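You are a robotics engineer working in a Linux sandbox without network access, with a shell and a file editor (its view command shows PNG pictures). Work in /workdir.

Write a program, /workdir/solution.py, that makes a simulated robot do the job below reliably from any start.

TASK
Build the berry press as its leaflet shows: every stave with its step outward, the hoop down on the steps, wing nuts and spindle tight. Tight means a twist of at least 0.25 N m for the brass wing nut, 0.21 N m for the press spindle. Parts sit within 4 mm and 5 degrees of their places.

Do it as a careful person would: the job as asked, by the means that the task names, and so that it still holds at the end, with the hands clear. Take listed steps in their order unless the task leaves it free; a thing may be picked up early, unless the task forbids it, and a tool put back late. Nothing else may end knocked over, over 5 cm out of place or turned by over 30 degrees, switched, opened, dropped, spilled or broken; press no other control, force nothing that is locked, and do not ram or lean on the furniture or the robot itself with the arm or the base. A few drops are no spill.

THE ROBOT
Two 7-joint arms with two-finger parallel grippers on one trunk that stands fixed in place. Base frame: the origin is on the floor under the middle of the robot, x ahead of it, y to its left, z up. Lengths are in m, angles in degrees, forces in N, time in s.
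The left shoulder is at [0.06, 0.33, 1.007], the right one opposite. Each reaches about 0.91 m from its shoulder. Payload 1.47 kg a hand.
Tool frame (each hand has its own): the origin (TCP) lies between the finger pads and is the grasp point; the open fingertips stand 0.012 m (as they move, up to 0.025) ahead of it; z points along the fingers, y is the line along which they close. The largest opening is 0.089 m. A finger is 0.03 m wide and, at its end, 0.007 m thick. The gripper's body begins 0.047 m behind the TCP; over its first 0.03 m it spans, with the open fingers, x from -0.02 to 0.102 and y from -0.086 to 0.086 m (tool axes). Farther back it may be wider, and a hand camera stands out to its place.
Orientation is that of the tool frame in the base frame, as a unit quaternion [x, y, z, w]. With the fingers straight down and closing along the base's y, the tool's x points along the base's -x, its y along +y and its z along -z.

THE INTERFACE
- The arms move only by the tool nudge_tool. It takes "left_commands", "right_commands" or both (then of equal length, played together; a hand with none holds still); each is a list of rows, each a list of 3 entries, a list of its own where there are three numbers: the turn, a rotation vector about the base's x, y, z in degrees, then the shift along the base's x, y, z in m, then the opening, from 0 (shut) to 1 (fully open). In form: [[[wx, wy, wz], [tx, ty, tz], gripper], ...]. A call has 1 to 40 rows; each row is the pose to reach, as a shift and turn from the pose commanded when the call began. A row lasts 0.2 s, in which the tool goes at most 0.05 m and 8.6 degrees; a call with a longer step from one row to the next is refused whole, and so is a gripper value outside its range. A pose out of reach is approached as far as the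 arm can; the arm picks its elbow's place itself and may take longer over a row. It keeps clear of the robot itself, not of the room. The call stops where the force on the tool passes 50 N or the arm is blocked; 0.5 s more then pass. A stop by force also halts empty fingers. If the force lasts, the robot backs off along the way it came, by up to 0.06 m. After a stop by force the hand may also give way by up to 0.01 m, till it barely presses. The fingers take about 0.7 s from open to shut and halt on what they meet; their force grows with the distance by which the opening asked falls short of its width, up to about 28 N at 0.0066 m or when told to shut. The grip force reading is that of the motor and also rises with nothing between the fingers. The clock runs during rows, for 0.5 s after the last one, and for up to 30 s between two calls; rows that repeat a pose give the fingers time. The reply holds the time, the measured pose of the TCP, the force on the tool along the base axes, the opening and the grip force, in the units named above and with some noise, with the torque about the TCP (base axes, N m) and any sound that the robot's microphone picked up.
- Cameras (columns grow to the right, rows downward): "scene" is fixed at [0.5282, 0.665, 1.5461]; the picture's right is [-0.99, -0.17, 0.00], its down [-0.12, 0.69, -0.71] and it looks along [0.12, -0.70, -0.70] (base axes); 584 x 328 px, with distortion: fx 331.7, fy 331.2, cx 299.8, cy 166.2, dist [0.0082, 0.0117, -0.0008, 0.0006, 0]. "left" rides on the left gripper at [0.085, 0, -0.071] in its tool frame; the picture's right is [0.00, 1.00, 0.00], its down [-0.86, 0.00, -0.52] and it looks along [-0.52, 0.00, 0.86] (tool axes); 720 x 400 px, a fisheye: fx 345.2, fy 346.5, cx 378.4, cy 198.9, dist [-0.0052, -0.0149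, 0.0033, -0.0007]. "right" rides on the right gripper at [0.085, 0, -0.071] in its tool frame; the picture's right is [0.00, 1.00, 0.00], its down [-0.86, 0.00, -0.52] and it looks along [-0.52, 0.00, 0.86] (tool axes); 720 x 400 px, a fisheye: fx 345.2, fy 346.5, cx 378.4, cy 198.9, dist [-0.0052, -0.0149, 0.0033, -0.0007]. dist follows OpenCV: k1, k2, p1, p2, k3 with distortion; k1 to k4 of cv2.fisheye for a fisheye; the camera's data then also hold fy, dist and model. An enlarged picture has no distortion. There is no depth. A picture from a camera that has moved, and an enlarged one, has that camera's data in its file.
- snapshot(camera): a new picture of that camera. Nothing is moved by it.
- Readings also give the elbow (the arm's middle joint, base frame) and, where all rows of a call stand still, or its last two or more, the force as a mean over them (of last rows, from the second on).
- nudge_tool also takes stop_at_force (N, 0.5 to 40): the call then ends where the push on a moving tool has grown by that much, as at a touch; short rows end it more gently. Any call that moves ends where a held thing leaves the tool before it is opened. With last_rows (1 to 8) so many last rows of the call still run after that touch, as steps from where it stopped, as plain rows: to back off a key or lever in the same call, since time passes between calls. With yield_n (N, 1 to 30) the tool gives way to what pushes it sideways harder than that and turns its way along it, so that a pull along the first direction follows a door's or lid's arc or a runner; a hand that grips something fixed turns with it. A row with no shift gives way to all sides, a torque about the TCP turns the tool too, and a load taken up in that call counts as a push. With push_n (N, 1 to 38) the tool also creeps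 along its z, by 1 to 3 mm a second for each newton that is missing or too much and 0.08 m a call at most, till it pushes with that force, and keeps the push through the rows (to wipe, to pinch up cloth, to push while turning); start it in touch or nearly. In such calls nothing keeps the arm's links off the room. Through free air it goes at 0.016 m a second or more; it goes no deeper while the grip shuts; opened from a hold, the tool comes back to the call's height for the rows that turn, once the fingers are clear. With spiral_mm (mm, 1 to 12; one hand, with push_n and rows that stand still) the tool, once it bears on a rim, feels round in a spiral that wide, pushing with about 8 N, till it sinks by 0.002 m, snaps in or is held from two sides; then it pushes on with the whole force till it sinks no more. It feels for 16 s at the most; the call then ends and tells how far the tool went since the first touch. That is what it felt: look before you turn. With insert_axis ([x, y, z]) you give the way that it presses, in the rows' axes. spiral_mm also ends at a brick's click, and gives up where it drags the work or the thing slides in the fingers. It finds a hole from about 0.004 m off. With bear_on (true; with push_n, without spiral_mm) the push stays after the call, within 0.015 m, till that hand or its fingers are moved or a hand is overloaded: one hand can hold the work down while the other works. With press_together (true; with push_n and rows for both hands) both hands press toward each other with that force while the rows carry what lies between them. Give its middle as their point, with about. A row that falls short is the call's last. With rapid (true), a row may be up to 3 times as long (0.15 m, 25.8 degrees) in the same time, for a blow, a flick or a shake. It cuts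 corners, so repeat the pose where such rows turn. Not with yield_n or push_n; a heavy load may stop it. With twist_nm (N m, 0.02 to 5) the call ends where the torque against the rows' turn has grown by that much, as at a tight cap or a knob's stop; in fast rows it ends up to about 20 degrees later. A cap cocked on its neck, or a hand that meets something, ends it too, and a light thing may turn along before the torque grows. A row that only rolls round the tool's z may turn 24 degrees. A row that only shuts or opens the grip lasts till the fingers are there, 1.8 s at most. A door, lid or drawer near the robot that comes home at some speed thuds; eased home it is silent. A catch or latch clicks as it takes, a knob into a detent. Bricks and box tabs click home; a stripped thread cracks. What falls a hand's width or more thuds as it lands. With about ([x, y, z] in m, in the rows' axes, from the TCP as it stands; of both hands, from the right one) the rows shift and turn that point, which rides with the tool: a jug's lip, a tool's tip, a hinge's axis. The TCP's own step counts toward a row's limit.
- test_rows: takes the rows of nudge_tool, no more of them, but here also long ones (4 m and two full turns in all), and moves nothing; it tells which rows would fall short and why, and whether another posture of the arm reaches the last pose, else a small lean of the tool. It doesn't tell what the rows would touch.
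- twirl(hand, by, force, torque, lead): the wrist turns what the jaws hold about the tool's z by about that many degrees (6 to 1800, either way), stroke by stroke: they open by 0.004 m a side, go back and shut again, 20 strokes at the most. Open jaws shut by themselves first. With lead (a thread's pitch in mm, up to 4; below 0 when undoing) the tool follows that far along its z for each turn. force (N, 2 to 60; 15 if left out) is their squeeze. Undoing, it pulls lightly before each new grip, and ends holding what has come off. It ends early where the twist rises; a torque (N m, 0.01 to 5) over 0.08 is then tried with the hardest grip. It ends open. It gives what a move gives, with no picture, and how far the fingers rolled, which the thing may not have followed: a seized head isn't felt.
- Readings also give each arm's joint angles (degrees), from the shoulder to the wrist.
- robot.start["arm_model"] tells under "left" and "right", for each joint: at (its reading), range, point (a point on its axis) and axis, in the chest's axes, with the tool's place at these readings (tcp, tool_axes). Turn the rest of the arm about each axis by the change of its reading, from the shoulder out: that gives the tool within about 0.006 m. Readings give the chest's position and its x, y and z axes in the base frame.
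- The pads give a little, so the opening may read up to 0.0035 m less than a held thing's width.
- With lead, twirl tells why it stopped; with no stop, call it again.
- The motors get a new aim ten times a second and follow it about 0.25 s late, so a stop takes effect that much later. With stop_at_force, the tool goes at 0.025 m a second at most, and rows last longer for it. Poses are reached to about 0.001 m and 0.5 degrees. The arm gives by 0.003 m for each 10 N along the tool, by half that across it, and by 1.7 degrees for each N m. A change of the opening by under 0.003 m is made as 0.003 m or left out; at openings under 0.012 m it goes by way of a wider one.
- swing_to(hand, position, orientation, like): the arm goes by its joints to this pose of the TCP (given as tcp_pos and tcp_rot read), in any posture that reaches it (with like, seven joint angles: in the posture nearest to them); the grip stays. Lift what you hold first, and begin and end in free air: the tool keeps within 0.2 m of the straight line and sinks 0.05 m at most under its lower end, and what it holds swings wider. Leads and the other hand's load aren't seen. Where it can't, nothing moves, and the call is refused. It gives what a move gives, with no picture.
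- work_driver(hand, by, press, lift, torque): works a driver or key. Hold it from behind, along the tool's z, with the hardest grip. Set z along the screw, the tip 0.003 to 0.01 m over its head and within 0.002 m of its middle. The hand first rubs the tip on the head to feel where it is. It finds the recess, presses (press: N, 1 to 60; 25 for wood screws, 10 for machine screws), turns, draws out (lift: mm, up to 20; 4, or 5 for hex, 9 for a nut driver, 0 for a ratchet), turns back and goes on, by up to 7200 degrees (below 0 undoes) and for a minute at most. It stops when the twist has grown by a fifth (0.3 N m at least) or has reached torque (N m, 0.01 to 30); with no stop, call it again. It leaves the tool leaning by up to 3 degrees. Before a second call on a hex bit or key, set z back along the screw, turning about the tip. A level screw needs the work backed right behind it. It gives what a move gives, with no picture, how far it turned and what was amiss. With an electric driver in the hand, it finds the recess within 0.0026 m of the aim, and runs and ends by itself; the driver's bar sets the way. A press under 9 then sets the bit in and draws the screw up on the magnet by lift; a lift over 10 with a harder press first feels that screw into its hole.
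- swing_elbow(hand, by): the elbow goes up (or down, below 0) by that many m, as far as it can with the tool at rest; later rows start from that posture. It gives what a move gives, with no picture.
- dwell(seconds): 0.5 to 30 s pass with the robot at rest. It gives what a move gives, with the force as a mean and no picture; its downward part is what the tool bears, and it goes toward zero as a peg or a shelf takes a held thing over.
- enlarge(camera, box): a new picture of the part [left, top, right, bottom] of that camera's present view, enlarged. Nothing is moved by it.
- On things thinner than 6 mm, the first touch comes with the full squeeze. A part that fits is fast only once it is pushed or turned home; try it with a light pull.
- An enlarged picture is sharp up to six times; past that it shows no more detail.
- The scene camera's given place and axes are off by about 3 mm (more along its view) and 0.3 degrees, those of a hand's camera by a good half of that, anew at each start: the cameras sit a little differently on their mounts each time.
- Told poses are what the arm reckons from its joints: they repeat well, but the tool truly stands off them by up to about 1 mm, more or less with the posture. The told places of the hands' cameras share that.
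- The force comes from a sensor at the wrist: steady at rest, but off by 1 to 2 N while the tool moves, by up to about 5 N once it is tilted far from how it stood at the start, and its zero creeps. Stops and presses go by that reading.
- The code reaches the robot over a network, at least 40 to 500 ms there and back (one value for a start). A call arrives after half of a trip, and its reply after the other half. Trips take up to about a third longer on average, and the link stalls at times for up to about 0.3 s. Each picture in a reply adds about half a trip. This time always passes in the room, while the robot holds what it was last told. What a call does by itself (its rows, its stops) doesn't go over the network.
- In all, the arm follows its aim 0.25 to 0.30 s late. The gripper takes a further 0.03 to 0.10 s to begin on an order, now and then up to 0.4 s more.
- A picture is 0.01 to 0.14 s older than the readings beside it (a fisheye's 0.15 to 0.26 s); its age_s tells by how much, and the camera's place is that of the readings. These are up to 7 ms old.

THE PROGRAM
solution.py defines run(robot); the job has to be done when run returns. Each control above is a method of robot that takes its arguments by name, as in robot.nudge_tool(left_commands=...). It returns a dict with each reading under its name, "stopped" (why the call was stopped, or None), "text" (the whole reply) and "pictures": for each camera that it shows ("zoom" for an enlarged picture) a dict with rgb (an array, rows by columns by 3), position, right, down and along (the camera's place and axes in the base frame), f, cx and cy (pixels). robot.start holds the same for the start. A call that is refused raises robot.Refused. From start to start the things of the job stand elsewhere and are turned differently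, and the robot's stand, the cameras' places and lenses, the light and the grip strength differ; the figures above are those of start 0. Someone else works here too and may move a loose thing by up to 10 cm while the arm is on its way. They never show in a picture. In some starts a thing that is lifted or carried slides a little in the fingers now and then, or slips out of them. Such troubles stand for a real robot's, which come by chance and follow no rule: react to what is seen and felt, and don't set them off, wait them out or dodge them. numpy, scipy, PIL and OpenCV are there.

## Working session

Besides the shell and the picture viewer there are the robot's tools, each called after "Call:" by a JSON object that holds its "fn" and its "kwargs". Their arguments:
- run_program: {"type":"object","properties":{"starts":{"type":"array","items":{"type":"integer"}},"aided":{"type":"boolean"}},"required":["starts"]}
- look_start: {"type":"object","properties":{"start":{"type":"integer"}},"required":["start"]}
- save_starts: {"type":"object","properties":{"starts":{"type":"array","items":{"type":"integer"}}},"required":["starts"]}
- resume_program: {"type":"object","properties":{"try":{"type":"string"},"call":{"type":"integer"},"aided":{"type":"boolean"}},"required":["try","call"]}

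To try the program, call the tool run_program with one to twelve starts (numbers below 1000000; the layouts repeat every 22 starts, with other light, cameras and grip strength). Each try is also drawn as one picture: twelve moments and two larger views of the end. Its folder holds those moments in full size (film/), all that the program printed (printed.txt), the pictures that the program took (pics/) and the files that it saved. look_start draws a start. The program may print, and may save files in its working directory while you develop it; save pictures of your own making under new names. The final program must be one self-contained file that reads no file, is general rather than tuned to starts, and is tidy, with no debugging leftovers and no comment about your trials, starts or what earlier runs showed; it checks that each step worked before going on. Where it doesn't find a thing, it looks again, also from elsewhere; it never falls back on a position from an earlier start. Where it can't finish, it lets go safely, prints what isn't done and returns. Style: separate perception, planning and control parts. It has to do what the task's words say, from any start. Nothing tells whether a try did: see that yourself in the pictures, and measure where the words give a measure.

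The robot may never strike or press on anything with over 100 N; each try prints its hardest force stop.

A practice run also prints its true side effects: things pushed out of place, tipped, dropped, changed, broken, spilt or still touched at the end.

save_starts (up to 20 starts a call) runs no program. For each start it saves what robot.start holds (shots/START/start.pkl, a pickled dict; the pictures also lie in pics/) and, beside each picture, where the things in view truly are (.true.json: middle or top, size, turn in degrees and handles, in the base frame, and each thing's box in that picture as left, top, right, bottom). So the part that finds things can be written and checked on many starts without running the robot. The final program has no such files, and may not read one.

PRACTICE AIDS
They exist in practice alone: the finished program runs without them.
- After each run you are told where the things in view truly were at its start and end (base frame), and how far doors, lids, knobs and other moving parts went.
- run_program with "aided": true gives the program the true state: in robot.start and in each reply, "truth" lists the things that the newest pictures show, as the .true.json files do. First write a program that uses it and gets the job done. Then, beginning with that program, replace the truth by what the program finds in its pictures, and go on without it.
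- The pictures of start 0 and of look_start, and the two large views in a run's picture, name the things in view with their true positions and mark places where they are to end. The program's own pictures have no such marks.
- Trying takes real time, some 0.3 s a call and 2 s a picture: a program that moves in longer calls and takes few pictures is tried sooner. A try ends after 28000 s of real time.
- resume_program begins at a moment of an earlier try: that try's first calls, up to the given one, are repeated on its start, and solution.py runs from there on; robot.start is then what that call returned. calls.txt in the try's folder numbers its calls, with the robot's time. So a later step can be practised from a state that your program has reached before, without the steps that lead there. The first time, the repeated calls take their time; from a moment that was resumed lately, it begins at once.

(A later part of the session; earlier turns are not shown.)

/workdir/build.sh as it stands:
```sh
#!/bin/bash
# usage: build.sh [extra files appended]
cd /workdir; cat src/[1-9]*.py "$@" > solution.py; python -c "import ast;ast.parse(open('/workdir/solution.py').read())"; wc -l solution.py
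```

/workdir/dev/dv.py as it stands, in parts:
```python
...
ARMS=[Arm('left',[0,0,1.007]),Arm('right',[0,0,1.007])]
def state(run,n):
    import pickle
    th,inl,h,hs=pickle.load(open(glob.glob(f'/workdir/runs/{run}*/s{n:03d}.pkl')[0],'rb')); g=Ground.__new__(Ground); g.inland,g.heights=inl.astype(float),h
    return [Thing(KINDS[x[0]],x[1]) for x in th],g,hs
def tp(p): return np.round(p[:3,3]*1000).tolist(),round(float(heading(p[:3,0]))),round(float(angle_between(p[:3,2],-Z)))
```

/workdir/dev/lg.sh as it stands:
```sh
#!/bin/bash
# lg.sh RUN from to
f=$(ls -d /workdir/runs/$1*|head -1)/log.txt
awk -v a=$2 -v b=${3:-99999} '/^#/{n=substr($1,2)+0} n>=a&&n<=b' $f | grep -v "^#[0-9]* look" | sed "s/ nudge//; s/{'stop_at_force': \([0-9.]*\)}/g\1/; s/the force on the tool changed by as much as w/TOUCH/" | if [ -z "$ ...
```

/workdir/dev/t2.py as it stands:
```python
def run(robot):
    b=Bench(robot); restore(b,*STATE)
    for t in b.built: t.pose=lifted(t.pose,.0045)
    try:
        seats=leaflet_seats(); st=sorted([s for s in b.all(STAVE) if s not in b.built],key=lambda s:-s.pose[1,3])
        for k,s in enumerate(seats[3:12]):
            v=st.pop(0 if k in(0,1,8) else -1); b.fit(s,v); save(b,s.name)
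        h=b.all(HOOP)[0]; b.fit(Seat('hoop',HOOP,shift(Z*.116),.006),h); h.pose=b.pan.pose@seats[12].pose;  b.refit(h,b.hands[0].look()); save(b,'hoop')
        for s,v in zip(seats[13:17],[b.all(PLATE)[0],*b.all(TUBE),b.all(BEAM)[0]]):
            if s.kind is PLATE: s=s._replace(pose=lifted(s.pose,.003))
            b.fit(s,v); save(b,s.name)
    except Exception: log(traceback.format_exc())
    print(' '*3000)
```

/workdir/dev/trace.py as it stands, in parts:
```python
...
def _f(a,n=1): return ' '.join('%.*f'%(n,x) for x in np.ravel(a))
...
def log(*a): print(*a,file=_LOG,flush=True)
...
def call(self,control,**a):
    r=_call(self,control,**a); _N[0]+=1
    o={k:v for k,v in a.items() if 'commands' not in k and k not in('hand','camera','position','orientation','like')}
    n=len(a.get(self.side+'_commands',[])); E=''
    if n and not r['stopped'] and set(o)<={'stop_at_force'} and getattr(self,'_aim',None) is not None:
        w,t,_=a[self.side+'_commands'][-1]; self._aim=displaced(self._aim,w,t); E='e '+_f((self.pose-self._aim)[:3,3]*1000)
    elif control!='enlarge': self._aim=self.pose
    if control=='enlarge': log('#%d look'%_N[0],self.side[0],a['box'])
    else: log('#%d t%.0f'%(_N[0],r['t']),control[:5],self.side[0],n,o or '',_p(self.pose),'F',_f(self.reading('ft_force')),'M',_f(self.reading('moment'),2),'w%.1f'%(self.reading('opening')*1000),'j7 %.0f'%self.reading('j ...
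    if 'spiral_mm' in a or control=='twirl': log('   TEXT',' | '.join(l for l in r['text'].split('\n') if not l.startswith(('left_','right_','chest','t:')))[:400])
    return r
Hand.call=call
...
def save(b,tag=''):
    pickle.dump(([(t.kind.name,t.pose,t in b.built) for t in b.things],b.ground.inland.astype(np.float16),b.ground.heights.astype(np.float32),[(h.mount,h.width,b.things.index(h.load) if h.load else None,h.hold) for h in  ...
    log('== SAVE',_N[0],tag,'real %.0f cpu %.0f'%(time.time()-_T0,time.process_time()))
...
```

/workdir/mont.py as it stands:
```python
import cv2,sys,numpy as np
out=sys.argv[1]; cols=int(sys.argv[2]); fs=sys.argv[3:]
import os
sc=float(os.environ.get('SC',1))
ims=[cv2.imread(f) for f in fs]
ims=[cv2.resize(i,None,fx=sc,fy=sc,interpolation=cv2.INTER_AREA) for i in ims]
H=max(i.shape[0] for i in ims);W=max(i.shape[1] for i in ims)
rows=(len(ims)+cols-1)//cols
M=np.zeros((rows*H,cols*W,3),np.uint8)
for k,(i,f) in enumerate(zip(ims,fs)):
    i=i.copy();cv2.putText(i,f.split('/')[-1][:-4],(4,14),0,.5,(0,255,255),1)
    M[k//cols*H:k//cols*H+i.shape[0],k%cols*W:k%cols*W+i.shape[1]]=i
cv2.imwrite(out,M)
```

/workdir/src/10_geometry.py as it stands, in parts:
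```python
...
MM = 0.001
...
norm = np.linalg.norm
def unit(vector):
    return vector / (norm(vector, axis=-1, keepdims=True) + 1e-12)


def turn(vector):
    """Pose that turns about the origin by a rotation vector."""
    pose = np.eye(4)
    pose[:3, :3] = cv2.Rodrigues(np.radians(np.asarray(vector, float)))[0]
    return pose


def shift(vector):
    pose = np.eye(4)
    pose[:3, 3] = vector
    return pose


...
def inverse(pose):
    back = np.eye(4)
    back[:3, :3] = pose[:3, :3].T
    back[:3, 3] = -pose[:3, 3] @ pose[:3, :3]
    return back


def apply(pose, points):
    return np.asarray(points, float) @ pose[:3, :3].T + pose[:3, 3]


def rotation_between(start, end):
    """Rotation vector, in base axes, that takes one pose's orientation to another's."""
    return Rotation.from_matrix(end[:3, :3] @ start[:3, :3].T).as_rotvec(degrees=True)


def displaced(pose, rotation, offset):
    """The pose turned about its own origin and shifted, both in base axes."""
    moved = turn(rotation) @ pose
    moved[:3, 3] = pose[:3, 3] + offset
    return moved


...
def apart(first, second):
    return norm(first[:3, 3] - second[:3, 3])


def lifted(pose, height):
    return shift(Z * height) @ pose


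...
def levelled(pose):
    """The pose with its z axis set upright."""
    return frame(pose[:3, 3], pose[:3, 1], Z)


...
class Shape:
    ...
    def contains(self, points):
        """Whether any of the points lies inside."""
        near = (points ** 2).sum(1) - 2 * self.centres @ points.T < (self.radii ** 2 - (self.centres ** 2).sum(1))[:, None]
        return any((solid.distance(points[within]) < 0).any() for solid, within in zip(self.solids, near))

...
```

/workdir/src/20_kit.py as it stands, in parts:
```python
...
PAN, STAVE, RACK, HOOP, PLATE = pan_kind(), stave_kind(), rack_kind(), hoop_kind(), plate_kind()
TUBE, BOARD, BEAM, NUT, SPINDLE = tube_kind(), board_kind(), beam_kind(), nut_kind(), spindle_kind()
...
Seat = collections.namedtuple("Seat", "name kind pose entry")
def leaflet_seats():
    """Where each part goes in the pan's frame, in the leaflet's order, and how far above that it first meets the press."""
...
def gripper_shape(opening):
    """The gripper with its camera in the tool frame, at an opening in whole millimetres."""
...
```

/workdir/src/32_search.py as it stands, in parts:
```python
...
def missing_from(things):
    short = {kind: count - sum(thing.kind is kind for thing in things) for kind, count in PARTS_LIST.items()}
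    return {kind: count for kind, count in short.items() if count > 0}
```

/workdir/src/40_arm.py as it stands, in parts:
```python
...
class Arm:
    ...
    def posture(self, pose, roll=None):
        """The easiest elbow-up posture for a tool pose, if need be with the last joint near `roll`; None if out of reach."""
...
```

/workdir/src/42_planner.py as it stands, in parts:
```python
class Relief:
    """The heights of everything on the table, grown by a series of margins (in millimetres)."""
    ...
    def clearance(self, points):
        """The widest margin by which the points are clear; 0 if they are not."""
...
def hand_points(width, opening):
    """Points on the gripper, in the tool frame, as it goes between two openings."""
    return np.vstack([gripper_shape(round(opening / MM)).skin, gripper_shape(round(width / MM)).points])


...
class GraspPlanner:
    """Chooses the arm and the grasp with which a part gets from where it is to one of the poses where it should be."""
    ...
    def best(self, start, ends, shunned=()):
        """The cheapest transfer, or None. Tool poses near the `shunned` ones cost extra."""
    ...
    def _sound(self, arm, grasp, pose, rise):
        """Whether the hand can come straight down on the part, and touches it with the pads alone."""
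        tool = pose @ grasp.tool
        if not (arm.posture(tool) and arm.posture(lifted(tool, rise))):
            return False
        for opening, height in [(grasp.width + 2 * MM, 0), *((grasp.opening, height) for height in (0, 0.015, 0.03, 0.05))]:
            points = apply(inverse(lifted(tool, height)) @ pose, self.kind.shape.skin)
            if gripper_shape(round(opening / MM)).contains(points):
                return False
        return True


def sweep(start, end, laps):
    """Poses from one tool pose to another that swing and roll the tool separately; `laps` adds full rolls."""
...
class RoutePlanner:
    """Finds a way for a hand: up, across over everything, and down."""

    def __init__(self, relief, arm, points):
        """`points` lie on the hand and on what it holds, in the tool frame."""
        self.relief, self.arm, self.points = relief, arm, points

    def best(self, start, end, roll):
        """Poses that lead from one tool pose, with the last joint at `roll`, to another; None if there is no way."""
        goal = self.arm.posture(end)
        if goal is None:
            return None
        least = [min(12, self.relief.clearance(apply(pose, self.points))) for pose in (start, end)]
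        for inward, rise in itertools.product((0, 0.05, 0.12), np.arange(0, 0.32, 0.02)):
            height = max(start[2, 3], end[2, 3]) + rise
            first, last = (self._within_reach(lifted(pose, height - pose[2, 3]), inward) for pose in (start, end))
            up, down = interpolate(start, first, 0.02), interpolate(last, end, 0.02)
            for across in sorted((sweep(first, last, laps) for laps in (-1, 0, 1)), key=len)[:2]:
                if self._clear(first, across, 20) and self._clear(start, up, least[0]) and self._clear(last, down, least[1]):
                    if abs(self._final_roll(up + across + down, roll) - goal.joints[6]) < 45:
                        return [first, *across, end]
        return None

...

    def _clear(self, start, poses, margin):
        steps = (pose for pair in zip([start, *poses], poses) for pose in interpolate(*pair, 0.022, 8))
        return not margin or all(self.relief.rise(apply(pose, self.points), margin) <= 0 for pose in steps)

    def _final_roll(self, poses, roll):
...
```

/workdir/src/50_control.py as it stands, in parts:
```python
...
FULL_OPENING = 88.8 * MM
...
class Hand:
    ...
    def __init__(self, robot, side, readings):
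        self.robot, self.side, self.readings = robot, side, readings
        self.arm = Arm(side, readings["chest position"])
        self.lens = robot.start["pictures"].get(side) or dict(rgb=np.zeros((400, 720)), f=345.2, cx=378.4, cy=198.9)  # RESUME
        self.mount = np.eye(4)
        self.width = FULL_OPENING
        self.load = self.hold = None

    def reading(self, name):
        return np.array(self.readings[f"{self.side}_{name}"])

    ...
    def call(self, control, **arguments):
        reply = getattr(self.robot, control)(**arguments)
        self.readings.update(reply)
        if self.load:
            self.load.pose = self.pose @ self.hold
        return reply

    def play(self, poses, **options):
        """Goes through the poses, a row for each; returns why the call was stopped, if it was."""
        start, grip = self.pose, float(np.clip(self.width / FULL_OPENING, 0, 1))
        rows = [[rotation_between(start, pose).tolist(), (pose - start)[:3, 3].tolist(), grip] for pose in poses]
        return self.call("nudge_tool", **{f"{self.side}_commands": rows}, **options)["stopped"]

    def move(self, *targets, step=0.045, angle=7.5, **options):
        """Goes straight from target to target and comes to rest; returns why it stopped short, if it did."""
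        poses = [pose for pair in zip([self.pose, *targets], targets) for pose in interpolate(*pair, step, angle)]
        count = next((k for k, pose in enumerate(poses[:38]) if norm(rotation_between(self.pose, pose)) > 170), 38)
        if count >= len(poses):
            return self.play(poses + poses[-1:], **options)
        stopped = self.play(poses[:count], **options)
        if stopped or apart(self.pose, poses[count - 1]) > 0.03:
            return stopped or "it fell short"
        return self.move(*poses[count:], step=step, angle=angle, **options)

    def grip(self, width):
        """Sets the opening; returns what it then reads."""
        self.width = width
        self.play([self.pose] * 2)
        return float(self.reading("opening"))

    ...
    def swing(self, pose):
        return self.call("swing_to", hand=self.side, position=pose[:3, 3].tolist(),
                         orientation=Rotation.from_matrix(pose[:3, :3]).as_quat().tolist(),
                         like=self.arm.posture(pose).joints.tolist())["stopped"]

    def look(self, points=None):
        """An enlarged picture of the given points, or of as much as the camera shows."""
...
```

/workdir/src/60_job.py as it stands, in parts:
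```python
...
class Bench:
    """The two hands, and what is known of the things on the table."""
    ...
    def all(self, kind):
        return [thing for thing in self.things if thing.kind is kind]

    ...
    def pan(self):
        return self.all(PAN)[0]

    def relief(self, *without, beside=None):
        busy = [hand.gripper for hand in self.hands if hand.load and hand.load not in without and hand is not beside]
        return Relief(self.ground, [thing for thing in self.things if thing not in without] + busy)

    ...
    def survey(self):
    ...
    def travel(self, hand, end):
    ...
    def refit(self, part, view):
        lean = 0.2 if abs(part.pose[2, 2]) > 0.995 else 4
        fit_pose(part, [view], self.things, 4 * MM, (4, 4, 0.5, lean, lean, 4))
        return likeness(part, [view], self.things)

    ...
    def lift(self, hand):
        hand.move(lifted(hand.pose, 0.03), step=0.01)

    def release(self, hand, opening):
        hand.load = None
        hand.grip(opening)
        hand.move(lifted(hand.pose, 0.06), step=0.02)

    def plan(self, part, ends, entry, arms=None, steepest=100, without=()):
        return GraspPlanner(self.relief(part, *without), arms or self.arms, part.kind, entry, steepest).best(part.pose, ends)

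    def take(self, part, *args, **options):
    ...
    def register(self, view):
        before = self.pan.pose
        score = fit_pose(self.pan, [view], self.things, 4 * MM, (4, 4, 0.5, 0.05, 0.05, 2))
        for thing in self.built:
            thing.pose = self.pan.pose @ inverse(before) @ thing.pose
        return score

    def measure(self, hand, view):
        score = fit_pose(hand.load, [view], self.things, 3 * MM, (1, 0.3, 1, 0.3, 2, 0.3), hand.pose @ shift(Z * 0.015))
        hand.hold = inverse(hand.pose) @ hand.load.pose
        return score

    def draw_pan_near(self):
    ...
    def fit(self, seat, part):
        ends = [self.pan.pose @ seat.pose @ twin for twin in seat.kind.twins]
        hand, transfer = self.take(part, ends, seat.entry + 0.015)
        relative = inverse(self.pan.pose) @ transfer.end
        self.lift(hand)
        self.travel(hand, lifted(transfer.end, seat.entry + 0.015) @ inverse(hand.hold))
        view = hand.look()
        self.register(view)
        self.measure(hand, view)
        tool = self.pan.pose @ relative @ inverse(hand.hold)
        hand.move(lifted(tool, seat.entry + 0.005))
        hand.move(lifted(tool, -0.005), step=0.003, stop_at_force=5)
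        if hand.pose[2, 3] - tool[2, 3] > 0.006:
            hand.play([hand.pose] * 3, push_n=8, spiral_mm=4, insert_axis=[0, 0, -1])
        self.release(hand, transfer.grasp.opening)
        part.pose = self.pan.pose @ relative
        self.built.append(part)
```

```bash
cd /workdir; python - <<'E'
s=open('src/42_planner.py').read()
a=s.index("        least = [min(12, self.relief"); b=s.index("    def _clear(self, start")
s=s[:a]+'''        rooms = [self.relief.clearance(apply(pose, self.points)) for pose in (start, end)]
        for (margin, tightest), inward, rise in itertools.product(self.MARGINS, (0, 0.05, 0.12), np.arange(0, 0.33, 0.015)):
            height = max(start[2, 3], end[2, 3]) + rise
            if max(self.relief.rise(apply(pose, self.points), margin) + pose[2, 3] for pose in (start, end)) > height + 0.06:
                continue
            up, down = self._climb(start, height, inward), self._climb(end, height, inward)[::-1]
            for across in sorted((sweep(up[-1], down[0], laps) for laps in (-1, 0, 1)), key=len)[:2]:
                legs = ([up[-1], *across], margin), (up, min(tightest, rooms[0])), (down, min(tightest, rooms[1]))
                if all(self._clear(*leg) for leg in legs) and abs(self._final_roll(up[1:] + across + down, roll) - goal.joints[6]) < 45:
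                    return up[1:] + across + down[1:]
        return None

    def _climb(self, pose, height, inward):
        """The corners of a way up that leans toward the shoulder where the arm would get too short."""
        toward = unit((self.arm.shoulder + 0.4 * X - pose[:3, 3]) * [1, 1, 0])
        corners = [pose]
        for level in np.linspace(pose[2, 3], height, int((height - pose[2, 3]) / 0.02) + 2)[1:]:
            lower, pose = pose, lifted(pose, level - pose[2, 3])
            pull = next((pull for pull in np.arange(0, 0.05, 0.004) if self.arm.posture(shift(toward * pull) @ pose)), 0.05)
            if pull:
                corners.append(lower)
                pose = shift(toward * pull) @ pose
        return [*corners, pose, shift(toward * inward) @ pose]

'''+s[b:]
s=s.replace('''    def _clear(self, start, poses, margin):
        steps = (pose for pair in zip([start, *poses], poses) for''','''    def _clear(self, poses, margin):
        steps = (pose for pair in zip(poses, poses[1:]) for''')
s=s.replace('''    """Finds a way for a hand: up, across over everything, and down."""
''','''    """Finds a way for a hand: up, across over everything, and down."""

    MARGINS = ((20, 12), (12, 5), (8, 2))
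''')
s=s.replace("""            if max(self.relief.rise(apply(pose, self.points), margin) + pose[2, 3] for pose in (start, end)) > height + 0.06:
                continue
""","")
open('src/42_planner.py','w').write(s)
s=open('src/50_control.py').read()
s=s.replace("""        start, grip = self.pose, float(np.clip(self.width / FULL_OPENING, 0, 1))
        rows = [[rotation_between(start, pose).tolist(), (pose - start)[:3, 3].tolist(), grip] for pose in poses]
        return self.call("nudge_tool", **{f"{self.side}_commands": rows}, **options)["stopped"]
""","""        grip = float(np.clip(self.width / FULL_OPENING, 0, 1))
        rows = [[rotation_between(self.aim, pose).tolist(), (pose - self.aim)[:3, 3].tolist(), grip] for pose in poses]
        stopped = self.call("nudge_tool", **{f"{self.side}_commands": rows}, **options)["stopped"]
        as_told = not stopped and not options.keys() & {"yield_n", "push_n"} and apart(self.pose, poses[-1]) < 2.5 * MM
        self.aim = poses[-1] if as_told else self.pose
        return stopped
""")
s=s.replace("        self.load = self.hold = None\n","        self.load = self.hold = None\n        self.aim = self.pose\n")
s=s.replace("zip([self.pose, *targets], targets)","zip([self.aim, *targets], targets)").replace("norm(rotation_between(self.pose, pose)) > 170","norm(rotation_between(self.aim, pose)) > 170")
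s=s.replace("self.play([self.pose] *","self.play([self.aim] *")
s=s.replace('''        return self.call("swing_to", hand=self.side, position=pose[:3, 3].tolist(),
                         orientation=Rotation.from_matrix(pose[:3, :3]).as_quat().tolist(),
                         like=self.arm.posture(pose).joints.tolist())["stopped"]
''','''        self.call("swing_to", hand=self.side, position=pose[:3, 3].tolist(), like=self.arm.posture(pose).joints.tolist(),
                  orientation=Rotation.from_matrix(pose[:3, :3]).as_quat().tolist())
        self.aim = self.pose
''')
open('src/50_control.py','w').write(s)
s=open('src/60_job.py').read()
s=s.replace("lifted(hand.pose,","lifted(hand.aim,").replace("[hand.pose] * 3","[hand.aim] * 3")
open('src/60_job.py','w').write(s)
s=open('dev/trace.py').read()
a=s.index("    if n and not r['stopped']"); b=s.index("    if control=='enlarge': log")
s=s[:a]+'''    if n and not r['stopped'] and set(o)<={'stop_at_force'}:
        w,t,_=a[self.side+'_commands'][-1]; e=(self.pose-displaced(self.aim,w,t))[:3,3]*1000
        if norm(e)>1.5: E='e '+_f(e)+' J '+_f(self.reading('joint angles'),0)
        if norm(e)>2.5 and norm(self.reading('ft_force'))<6: E+=' SHORT'
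'''+s[b:]
s=s.replace("if 'spiral_mm' in a or control=='twirl': log('   TEXT',' | '.join(l for l in r['text'].split('\\n') if not l.startswith(('left_','right_','chest','t:')))[:400])",
"""txt=' | '.join(l for l in r['text'].split('\\n') if l.strip() and not l.startswith(('left_','right_','chest','t:','stopped in','truth')) and 'joints allow' not in l and 'mean' not in l)
    if txt and control!='enlarge': log('   TEXT',txt[:400])""")
open('dev/trace.py','w').write(s)
s=open('dev/t2.py').read()
s=s.replace("    for t in b.built: t.pose=lifted(t.pose,.0045)\n","").replace("seats[3:12]","seats[9:12]").replace("k in(0,1,8)","k==2")
open('dev/t2.py','w').write(s)
E
python dev/state.py 014 166;./build.sh dev/trace.py tmp/state.py dev/t2.py; tail -1 runs/014*/calls.txt
```

```text
1515 solution.py
172 450.2 s nudge_tool
```

Call:
{"fn": "resume_program", "kwargs": {"try": "014_start23", "call": 166, "aided": true}}

```text
start 23: the program ran to its end; ended at 497 s after 32 calls; force stops 0; side effects: press stave is still touched; picture: runs/015_start23/film.png
truly, at the start (base frame, m): berry press pan middle [0.768, -0.016, 0.825], turned -91.0 degrees; oak stave middle [0.575, 0.337, 0.8], turned 0.0 degrees; oak stave middle [0.575, 0.289, 0.8], turned 0.0 degrees; oak stave middle [0.575, 0.241, 0.8], turned 0.0 degrees; oak stave middle [0.631, 0.337, 0.8], turned 0.0 degrees; oak stave middle [0.631, 0.289, 0.8], turned 0.0 degrees; oak stave middle [0.631, 0.241, 0.8], turned 0.0 degrees; oak stave middle [0.543, -0.179, 0.8], turned -179.0 degrees; oak stave middle [0.544, -0.227, 0.8], turned -179.0 degrees; oak stave middle [0.544, -0.275, 0.8], turned -179.0 degrees; oak stave middle [0.599, -0.178, 0.8], turned -179.0 degrees; oak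 stave middle [0.6, -0.226, 0.8], turned -179.0 degrees; oak stave middle [0.6, -0.274, 0.8], turned -179.0 degrees; steel hoop middle [0.777, 0.239, 0.748], turned -109.0 degrees; round pressing plate middle [0.725, -0.229, 0.766], turned 177.0 degrees; oak cross beam middle [0.591, 0.036, 0.754], turned -81.0 degrees
truly, at the end (base frame, m): berry press pan middle [0.595, -0.046, 0.825], turned -59.0 degrees; oak stave middle [0.62, 0.026, 0.809], turned -14.0 degrees; oak stave middle [0.584, 0.025, 0.809], turned 16.0 degrees; oak stave middle [0.575, 0.241, 0.831], turned 0.0 degrees; oak stave middle [0.651, 0.009, 0.809], turned -44.0 degrees; oak stave middle [0.553, 0.006, 0.809], turned 46.0 degrees; oak stave middle [0.536, -0.025, 0.809], turned 76.0 degrees; oak stave middle [0.654, -0.089, 0.809], turned -134.0 degrees; oak stave middle [0.587, -0.109, 0.809], turned 166.0 degrees; oak stave middle [0.537, -0.061, 0.809], turned 106.0 degrees; oak stave middle [0.671, -0.057, 0.809], turned -104.0 degrees; oak stave middle [0.636, -0.173, 0.767], turned 49.0 degrees; oak stave middle [0.556, -0.092, 0.809], turned 136.0 degrees; steel hoop middle [0.777, 0.239, 0.748], turned -109.0 degrees; round pressing plate middle [0.725, -0.229, 0.766], turned 177.0 degrees; oak cross beam middle [0.661, 0.13, 0.754], turned -20.0 degrees
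```

```bash
cd /workdir; dev/lg.sh 015 167 203 | grep -E "TEXT|SHORT|measure|SAVE| e "; dev/lg.sh 015 204
```

```text
    measure stave (652.3 -90.1 793.3 y-133.6 t0.8) moved -0.3 -0.2 0.1 rot -0.6 0.6 0.0 score 0.92 TRUTH d -0.2 -0.6 -0.2 dyaw 0.4 tilt 0
== SAVE 179 stave 10 real 188 cpu 3
    measure stave (670.8 -58.9 792.6 y-103.6 t0.5) moved 0.0 -0.3 0.0 rot -0.6 0.3 0.0 score 0.91 TRUTH d 0.1 -0.4 0.1 dyaw 0.4 tilt 0
== SAVE 191 stave 11 real 215 cpu 5
```

```bash
cd /workdir; dev/lg.sh 015 192 | grep -v '^ *[~^]'; ls runs/015*/ ; SC=0.7 python mont.py tmp/m.png 3 runs/015*/o174_measure.jpg  runs/014*/o162_measure.jpg runs/014*/o149_measure.jpg; dev/lg.sh 014 160 166
```

```text
#192 t484 r 21  (479.7 -419.3 1049.8 y0.1 t10.1) F 0.1 0.2 0.4 w28.1 j7 11  
#193 t488 l 14  (575.5 241.2 894.5 y0.2 t0.3) F -0.1 0.0 -0.2 w60.1 j7 16  
    refit stave (574.5 241.2 747.9 y-0.1 t0.1) moved -0.6 0.0 0.0 rot 0.0 -0.0 -0.1 score 0.94 TRUTH d -0.5 0.2 0.4 dyaw -0.1 tilt 0
#195 t490 l 2  (574.4 241.7 895.0 y-0.3 t0.3) F 0.0 0.0 -0.1 w28.1 j7 15  
#196 t493 l 3 g7 (575.0 241.4 834.3 y-0.3 t0.3) F -0.3 0.1 -0.2 w28.1 j7 17  
#197 t495 l 2  (575.0 241.4 834.5 y-0.3 t0.3) F -0.4 0.0 0.1 w14.0 j7 17  
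#198 t496 l 5  (574.9 240.6 864.6 y-0.3 t0.3) F 0.0 0.2 -0.1 w14.0 j7 16  
Traceback (most recent call last):
  File "solution.py", line 1509, in run
    v=st.pop(0 if k==2 else -1); b.fit(s,v); save(b,s.name)
  File "solution.py", line 1440, in fit
    self.travel(hand, lifted(transfer.end, seat.entry + 0.015) @ inverse(hand.hold))
  File "solution.py", line 1321, in travel
    raise Setback("no way")
<run_path>.Setback: no way

calls.txt
film
film.png
log.txt
o169_refit.jpg
o175_measure.jpg
o175_register.jpg
o181_refit.jpg
o187_measure.jpg
o187_register.jpg
o194_refit.jpg
pics
printed.txt
s179.pkl
s191.pkl
solution.py
#160 t425 r 5  (601.8 -226.5 865.4 y0.7 t7.4) F -0.2 0.2 0.1 w14.0 j7 -18 e -1.3 -2.6 -4.0 
#161 t429 r 11  (624.7 -107.9 880.2 y16.2 t7.5) F -0.1 0.1 0.1 w14.0 j7 -20 e -1.7 -3.1 -4.1 
    register pan (603.1 -41.0 740.3 y-58.7 t0.1) moved 0.3 0.1 -0.1 rot -0.0 0.0 -0.0 score 0.88 TRUTH d -0.1 -0.1 0.8 dyaw 0.3 tilt 0
    measure stave (622.1 -108.0 793.4 y-163.7 t0.4) moved -0.1 -0.1 0.2 rot 0.1 -0.3 -0.0 score 0.67 TRUTH d -1.2 0.8 1.9 dyaw 0.3 tilt 1
#163 t431 r 2  (625.7 -106.6 869.3 y16.4 t7.1) F 0.1 0.0 0.3 w14.0 j7 -20 e -1.6 -2.5 -4.8 
#164 t434 r 12 g5 (625.5 -107.4 844.6 y16.3 t7.5) F -0.6 -0.1 1.2 w14.0 j7 -22  TOUCH
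#165 t436 r 2  (625.5 -107.4 844.5 y16.3 t7.5) F -0.4 -0.2 0.5 w28.1 j7 -22 e 0.0 0.0 -0.1 
#166 t437 r 5  (625.5 -107.2 904.7 y16.2 t7.5) F -0.1 -0.1 0.4 w28.1 j7 -19 e 0.0 0.2 0.1 
== SAVE 166 stave 9 real 427 cpu 11[ WARN:0@0.020] global loadsave.cpp:275 findDecoder imread_('runs/015*/o174_measure.jpg'): can't open/read file: check file path/integrity
Traceback (most recent call last):
  File "/workdir/mont.py", line 6, in <module>
    ims=[cv2.resize(i,None,fx=sc,fy=sc,interpolation=cv2.INTER_AREA) for i in ims]
         ~~~~~~~~~~^^^^^^^^^^^^^^^^^^^^^^^^^^^^^^^^^^^^^^^^^^^^^^^^^
cv2.error: OpenCV(4.12.0) /io/opencv/modules/imgproc/src/resize.cpp:4208: error: (-215:Assertion failed) !ssize.empty() in function 'resize'
```

View /workdir/tmp/m.png

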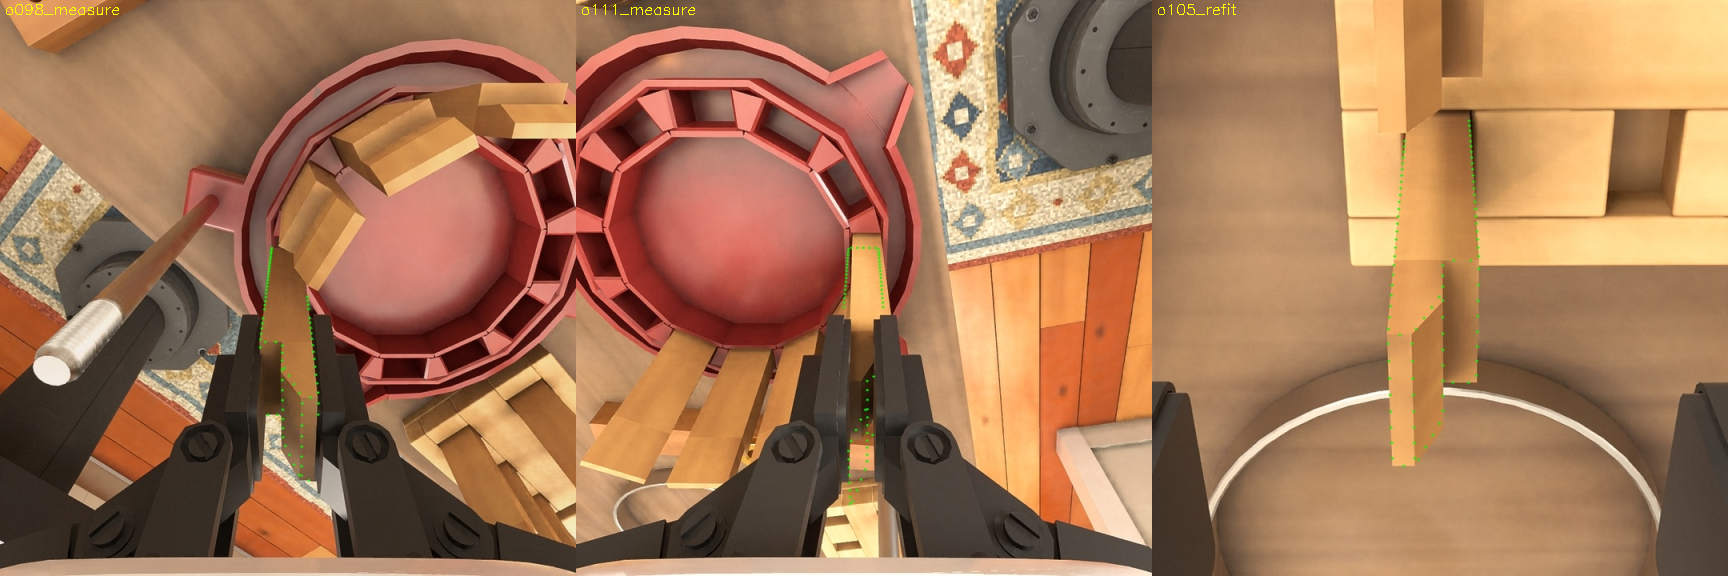

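```bash
cd /workdir; SC=0.6 python mont.py tmp/m.png 3 runs/015*/o175_measure.jpg  runs/014*/o162_measure.jpg runs/014*/o149_measure.jpg; cat > tmp/a.py <<'E'
exec(open('/workdir/dev/dv.py').read())
th,g,hs=state('015',191); pan=th[0]; v=min(th,key=lambda t:norm(t.middle-[.575,.241,.8])); s=leaflet_seats()[11]
r=Relief(g,[t for t in th if t is not v]); t=GraspPlanner(r,ARMS,STAVE,.036).best(v.pose,[pan.pose@s.pose])
a,b=lifted(t.start@t.grasp.tool,.03),lifted(t.end@t.grasp.tool,.036); print(tp(a),tp(b),t.arm.posture(a).joints,t.arm.posture(b).joints)
pts=np.vstack([hand_points(.014,.014),apply(inverse(t.grasp.tool),STAVE.shape.skin)]); rp=RoutePlanner(r,t.arm,pts)
print([r.clearance(apply(p,pts)) for p in(a,b)])
for h in (.93,.96,.99):
    print([(tp(p),r.clearance(apply(p,pts))) for p in rp._climb(b,h,0)])
E
python tmp/a.py
```

```text
([575.0, 241.0, 865.0], 0, 0) ([670.0, -22.0, 880.0], -74, 0) [ 15.93231204  16.85854471  -6.593394   113.2355858    2.54151515
  50.07799477   8.        ] [ 30.44902887  58.65534662  -1.13866794  42.16754417   0.90693177
  79.20901791 -44.        ]
[20, 3]
[(([670.0, -22.0, 880.0], -74, 0), 3), (([670.0, -22.0, 880.0], -74, 0), 3), (([668.0, -18.0, 896.0], -74, 0), 3), (([666.0, -15.0, 913.0], -74, 0), 0), (([664.0, -12.0, 930.0], -74, 0), 0), (([664.0, -12.0, 930.0], -74, 0), 0)]
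[(([670.0, -22.0, 880.0], -74, 0), 3), (([670.0, -22.0, 880.0], -74, 0), 3), (([668.0, -18.0, 896.0], -74, 0), 3), (([666.0, -15.0, 912.0], -74, 0), 0), (([664.0, -12.0, 928.0], -74, 0), 0), (([662.0, -8.0, 944.0], -74, 0), 0), (([658.0, -1.0, 960.0], -74, 0), 8), (([658.0, -1.0, 960.0], -74, 0), 8)]
[(([670.0, -22.0, 880.0], -74, 0), 3), (([670.0, -22.0, 880.0], -74, 0), 3), (([668.0, -18.0, 898.0], -74, 0), 3), (([666.0, -15.0, 916.0], -74, 0), 0), (([662.0, -8.0, 935.0], -74, 0), 0), (([660.0, -5.0, 953.0], -74, 0), 3), (([656.0, 2.0, 972.0], -74, 0), 20), (([652.0, 9.0, 990.0], -74, 0), 20), (([652.0, 9.0, 990.0], -74, 0), 20)]
```

View /workdir/tmp/m.png

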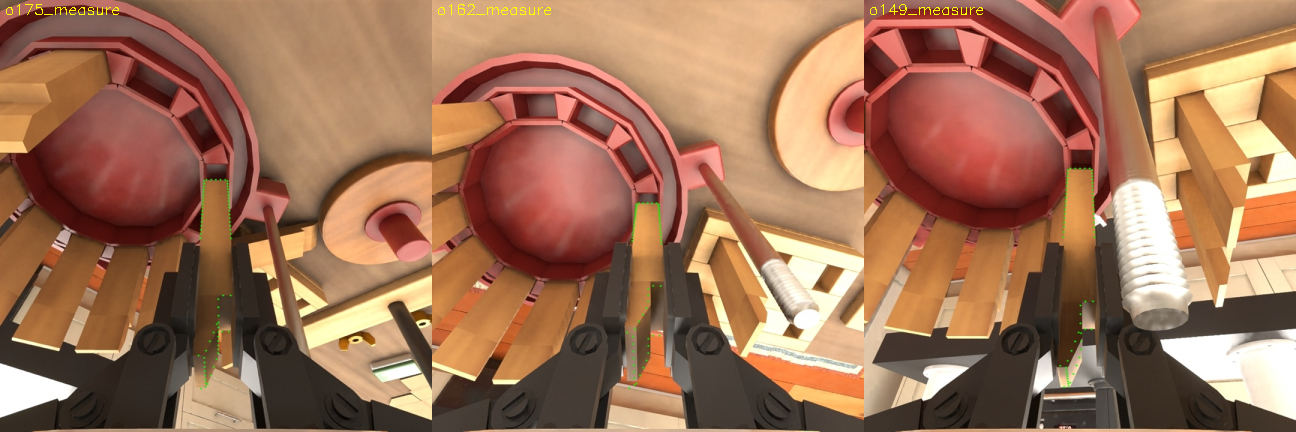

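```bash
cd /workdir
python - <<'E'
s=open('src/42_planner.py').read()
s=s.replace("""            if gripper_shape(round(opening / MM)).contains(points):
                return False
        return True
""","""            if gripper_shape(round(opening / MM)).contains(points):
                return False
        points = np.vstack([hand_points(grasp.width, grasp.opening), apply(inverse(grasp.tool), self.kind.shape.points)])
        return self.kind is PAN or RoutePlanner(self.relief, arm, points).can_leave(lifted(tool, rise))
""")
s=s.replace('''    def _climb(self, pose, height, inward):''','''    def can_leave(self, pose):
        corners = self._climb(pose, pose[2, 3] + max(0, self.relief.rise(apply(pose, self.points), 12)) + 0.03, 0)
        return self._clear(corners, min(3, self.relief.clearance(apply(pose, self.points))))

    def _climb(self, pose, height, inward):''')
open('src/42_planner.py','w').write(s)
s=open('src/60_job.py').read()
s=s.replace("steepest=100, without=()):","steepest=100, without=(), grips=None):").replace("part.kind, entry, steepest).best","part.kind, entry, steepest, grips).best")
open('src/60_job.py','w').write(s)
E
cat > dev/t3.py <<'E'
def screw(b,hand,pitch=None):
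    z0=hand.pose[2,3]; tot=0
    for k in range(4):
        if -hand.arm.sign*hand.reading('joint angles')[6]>110: break
        a=hand.aim; hand.play([a@turn(Z*x) for x in (20,40,60,60)],push_n=4,twist_nm=.3); tot+=60
    for k in range(8):
        r=hand.call('twirl',hand=hand.side,by=360 if k<2 else 720,lead=pitch,torque=.35); hand.aim=hand.pose
        if r['stopped']: break
    hand.grip(.05); hand.move(lifted(hand.aim,.05),step=.02); hand.look()
def run(robot):
    b=Bench(robot)
    try:
        b.survey(); log(missing_from(b.things)); save(b,'survey'); full=b.pan.pose[1,3]<0
        b.draw_pan_near(); save(b,'pan')
        seats=leaflet_seats(); st=sorted(b.all(STAVE),key=lambda s:-s.pose[1,3])
        if full:
            for k,s in enumerate(seats[:12]):
                v=st.pop(0 if k<6 else -1); b.fit(s,v); save(b,s.name)
            h=b.all(HOOP)[0]; b.fit(Seat('hoop',HOOP,shift(Z*.116),.006),h); h.pose=b.pan.pose@seats[12].pose;  b.refit(h,b.hands[0].look()); save(b,'hoop')
        for s,v in zip(seats[13:17],[b.all(PLATE)[0],*b.all(TUBE),b.all(BEAM)[0]]):
            if s.kind is PLATE: s=s._replace(pose=lifted(s.pose,.003))
            b.fit(s,v); save(b,s.name)
        for seat,part in zip(seats[17:],b.all(NUT)+b.all(SPINDLE)):
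            low=.016 if part.kind is NUT else .03
            ends=[b.pan.pose@lifted(seat.pose,low)@turn(Z*a) for a in range(0,360,20)]; e=seat.entry-low+.025
            hand,transfer=b.take(part,ends,e,steepest=2 if part.kind is NUT else 100)
            relative=inverse(b.pan.pose)@transfer.end
            b.lift(hand); b.travel(hand,lifted(transfer.end,e)@inverse(hand.hold))
            view=hand.look(); b.register(view); b.measure(hand,view)
            tool=b.pan.pose@relative@inverse(hand.hold); log('seated tool z',tool[2,3]-low)
            hand.move(lifted(tool,e-.02)); hand.move(lifted(tool,-low),step=.002,stop_at_force=3)
            hand.look()
            if part.kind is SPINDLE:
                b.release(hand,transfer.grasp.opening); part.pose=levelled(part.pose)
                hand,_=b.take(part,[part.pose],.03,steepest=2,grips=[(Z*.02,Y,.0236,0)])
            hand.load=None
            screw(b,hand,2 if part.kind is NUT else 3); part.pose=b.pan.pose@seat.pose; b.built.append(part); save(b,seat.name)
    except Exception: log(traceback.format_exc())
    print(' '*3000)
E
./build.sh dev/trace.py dev/t3.py
```

```text
1546 solution.py
```

Call:
{"fn": "run_program", "kwargs": {"starts": [23,24,28], "aided": true}}

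```text
start 23: the program ran to its end; ended at 553 s after 218 calls; force stops 0; side effects: none; picture: runs/016_start23/film.png
truly, at the start (base frame, m): berry press pan middle [0.768, -0.016, 0.825], turned -91.0 degrees; oak stave middle [0.575, 0.337, 0.8], turned 0.0 degrees; oak stave middle [0.575, 0.289, 0.8], turned 0.0 degrees; oak stave middle [0.575, 0.241, 0.8], turned 0.0 degrees; oak stave middle [0.631, 0.337, 0.8], turned 0.0 degrees; oak stave middle [0.631, 0.289, 0.8], turned 0.0 degrees; oak stave middle [0.631, 0.241, 0.8], turned 0.0 degrees; oak stave middle [0.543, -0.179, 0.8], turned -179.0 degrees; oak stave middle [0.544, -0.227, 0.8], turned -179.0 degrees; oak stave middle [0.544, -0.275, 0.8], turned -179.0 degrees; oak stave middle [0.599, -0.178, 0.8], turned -179.0 degrees; oak stave middle [0.6, -0.226, 0.8], turned -179.0 degrees; oak stave middle [0.6, -0.274, 0.8], turned -179.0 degrees; steel hoop middle [0.777, 0.239, 0.748], turned -109.0 degrees; round pressing plate middle [0.725, -0.229, 0.766], turned 177.0 degrees; oak cross beam middle [0.591, 0.036, 0.754], turned -81.0 degrees
truly, at the end (base frame, m): berry press pan middle [0.596, -0.046, 0.825], turned -59.0 degrees; oak stave middle [0.621, 0.026, 0.808], turned -14.0 degrees; oak stave middle [0.585, 0.026, 0.808], turned 16.0 degrees; oak stave middle [0.537, -0.024, 0.809], turned 76.0 degrees; oak stave middle [0.652, 0.009, 0.808], turned -44.0 degrees; oak stave middle [0.554, 0.008, 0.808], turned 46.0 degrees; oak stave middle [0.537, -0.06, 0.809], turned 106.0 degrees; oak stave middle [0.671, -0.058, 0.808], turned -105.0 degrees; oak stave middle [0.623, -0.108, 0.808], turned -164.0 degrees; oak stave middle [0.556,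 -0.091, 0.808], turned 135.0 degrees; oak stave middle [0.67, -0.022, 0.808], turned -74.0 degrees; oak stave middle [0.654, -0.089, 0.809], turned -134.0 degrees; oak stave middle [0.587, -0.108, 0.808], turned 166.0 degrees; steel hoop middle [0.603, -0.04, 0.847], turned -135.0 degrees; round pressing plate middle [0.725, -0.231, 0.766], turned 177.0 degrees; oak cross beam middle [0.66, 0.13, 0.754], turned -20.0 degrees

start 24: the program ran to its end; ended at 608 s after 167 calls; force stops 0; side effects: none; picture: runs/016_start24/film.png
truly, at the start (base frame, m): berry press pan middle [0.736, 0.065, 0.825], turned -89.0 degrees; oak stave middle [0.591, 0.374, 0.8], turned -11.0 degrees; oak stave middle [0.581, 0.327, 0.8], turned -11.0 degrees; oak stave middle [0.572, 0.28, 0.8], turned -11.0 degrees; oak stave middle [0.646, 0.363, 0.8], turned -11.0 degrees; oak stave middle [0.636, 0.316, 0.8], turned -11.0 degrees; oak stave middle [0.627, 0.269, 0.8], turned -11.0 degrees; oak stave middle [0.562, -0.137, 0.8], turned -180.0 degrees; oak stave middle [0.562, -0.185, 0.8], turned -180.0 degrees; oak stave middle [0.562, -0.233, 0.8], turned -180.0 degrees; oak stave middle [0.618, -0.137, 0.8], turned -180.0 degrees; oak stave middle [0.618, -0.185, 0.8], turned -180.0 degrees; oak stave middle [0.618, -0.233, 0.8], turned -180.0 degrees; steel hoop middle [0.784, 0.323, 0.748], turned 77.0 degrees; round pressing plate middle [0.768, -0.144, 0.766], turned -93.0 degrees; oak cross beam middle [0.557, 0.086, 0.754], turned -76.0 degrees
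truly, at the end (base frame, m): berry press pan middle [0.604, 0.01, 0.825], turned -55.0 degrees; oak stave middle [0.591, 0.374, 0.8], turned -11.0 degrees; oak stave middle [0.581, 0.327, 0.8], turned -11.0 degrees; oak stave middle [0.572, 0.28, 0.8], turned -11.0 degrees; oak stave middle [0.646, 0.363, 0.8], turned -11.0 degrees; oak stave middle [0.636, 0.316, 0.8], turned -11.0 degrees; oak stave middle [0.627, 0.269, 0.8], turned -11.0 degrees; oak stave middle [0.562, -0.137, 0.8], turned -180.0 degrees; oak stave middle [0.562, -0.185, 0.8], turned -180.0 degrees; oak stave middle [0.562, -0.233, 0.8], turned -180.0 degrees; oak stave middle [0.618, -0.137, 0.8], turned -180.0 degrees; oak stave middle [0.618, -0.185, 0.8], turned -180.0 degrees; oak stave middle [0.618, -0.233, 0.8], turned -180.0 degrees; steel hoop middle [0.784, 0.323, 0.748], turned 77.0 degrees; round pressing plate middle [0.612, 0.016, 0.782], turned -81.0 degrees; oak cross beam middle [0.612, 0.015, 0.884], turned -56.0 degrees

start 28: the program ran to its end; ended at 1148 s after 175 calls; force stops 0; side effects: none; picture: runs/016_start28/film.png
truly, at the start (base frame, m): berry press pan middle [0.73, 0.1, 0.825], turned -90.0 degrees; oak stave middle [0.572, 0.427, 0.8], turned -3.0 degrees; oak stave middle [0.569, 0.379, 0.8], turned -3.0 degrees; oak stave middle [0.567, 0.331, 0.8], turned -3.0 degrees; oak stave middle [0.628, 0.424, 0.8], turned -3.0 degrees; oak stave middle [0.625, 0.376, 0.8], turned -3.0 degrees; oak stave middle [0.623, 0.328, 0.8], turned -3.0 degrees; oak stave middle [0.56, -0.079, 0.8], turned 178.0 degrees; oak stave middle [0.559, -0.127, 0.8], turned 178.0 degrees; oak stave middle [0.557, -0.175, 0.8], turned 178.0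 degrees; oak stave middle [0.616, -0.081, 0.8], turned 178.0 degrees; oak stave middle [0.615, -0.129, 0.8], turned 178.0 degrees; oak stave middle [0.613, -0.177, 0.8], turned 178.0 degrees; steel hoop middle [0.808, 0.349, 0.748], turned 115.0 degrees; round pressing plate middle [0.761, -0.131, 0.766], turned -129.0 degrees; oak cross beam middle [0.572, 0.089, 0.754], turned -94.0 degrees
truly, at the end (base frame, m): berry press pan middle [0.594, 0.051, 0.825], turned -52.0 degrees; oak stave middle [0.572, 0.427, 0.8], turned -3.0 degrees; oak stave middle [0.569, 0.379, 0.8], turned -3.0 degrees; oak stave middle [0.567, 0.331, 0.8], turned -3.0 degrees; oak stave middle [0.628, 0.424, 0.8], turned -3.0 degrees; oak stave middle [0.625, 0.376, 0.8], turned -3.0 degrees; oak stave middle [0.623, 0.328, 0.8], turned -3.0 degrees; oak stave middle [0.56, -0.079, 0.8], turned 178.0 degrees; oak stave middle [0.559, -0.127, 0.8], turned 178.0 degrees; oak stave middle [0.557, -0.175, 0.8], turned 178.0 degrees; oak stave middle [0.616, -0.081, 0.8], turned 178.0 degrees; oak stave middle [0.615, -0.129, 0.8], turned 178.0 degrees; oak stave middle [0.613, -0.177, 0.8], turned 178.0 degrees; steel hoop middle [0.808, 0.349, 0.748], turned 115.0 degrees; round pressing plate middle [0.602, 0.056, 0.782], turned -95.0 degrees; oak cross beam middle [0.602, 0.057, 0.884], turned -52.0 degrees
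```

```bash
cd /workdir; for s in 23 24 28; do grep -E "SAVE" runs/016_start$s/log.txt | awk '{printf "%s:%s%s ",$3,$4,$5}'; echo; tail -4 runs/016_start$s/log.txt | cut -c1-150; done
```

```text
20:surveyreal 50:panreal 62:stave1 74:stave2 86:stave3 98:stave4 111:stave5 123:stave6 136:stave7 148:stave8 160:stave9 172:stave10 184:stave11 196:stave12 210:hoopreal 
  File "solution.py", line 1329, in travel
    raise Setback(f"travel: {stopped}")
<run_path>.Setback: travel: stopped in row 3 (right hand): the held thing left the tool; the commanded pose is now the measured one

20:surveyreal 56:panreal 70:platereal 83:tube1 96:tube2 110:beamreal 132:wingnut 149:wingnut 
    hand,transfer=b.take(part,ends,e,steepest=2 if part.kind is NUT else 100)
    ^^^^^^^^^^^^^
TypeError: cannot unpack non-iterable NoneType object

20:surveyreal 73:panreal 87:platereal 100:tube1 113:tube2 126:beamreal 151:wingnut 175:wingnut 
    hand, grasp, before = self.use(transfer.arm), transfer.grasp, part.pose
                                   ^^^^^^^^^^^^
AttributeError: 'NoneType' object has no attribute 'arm'
```

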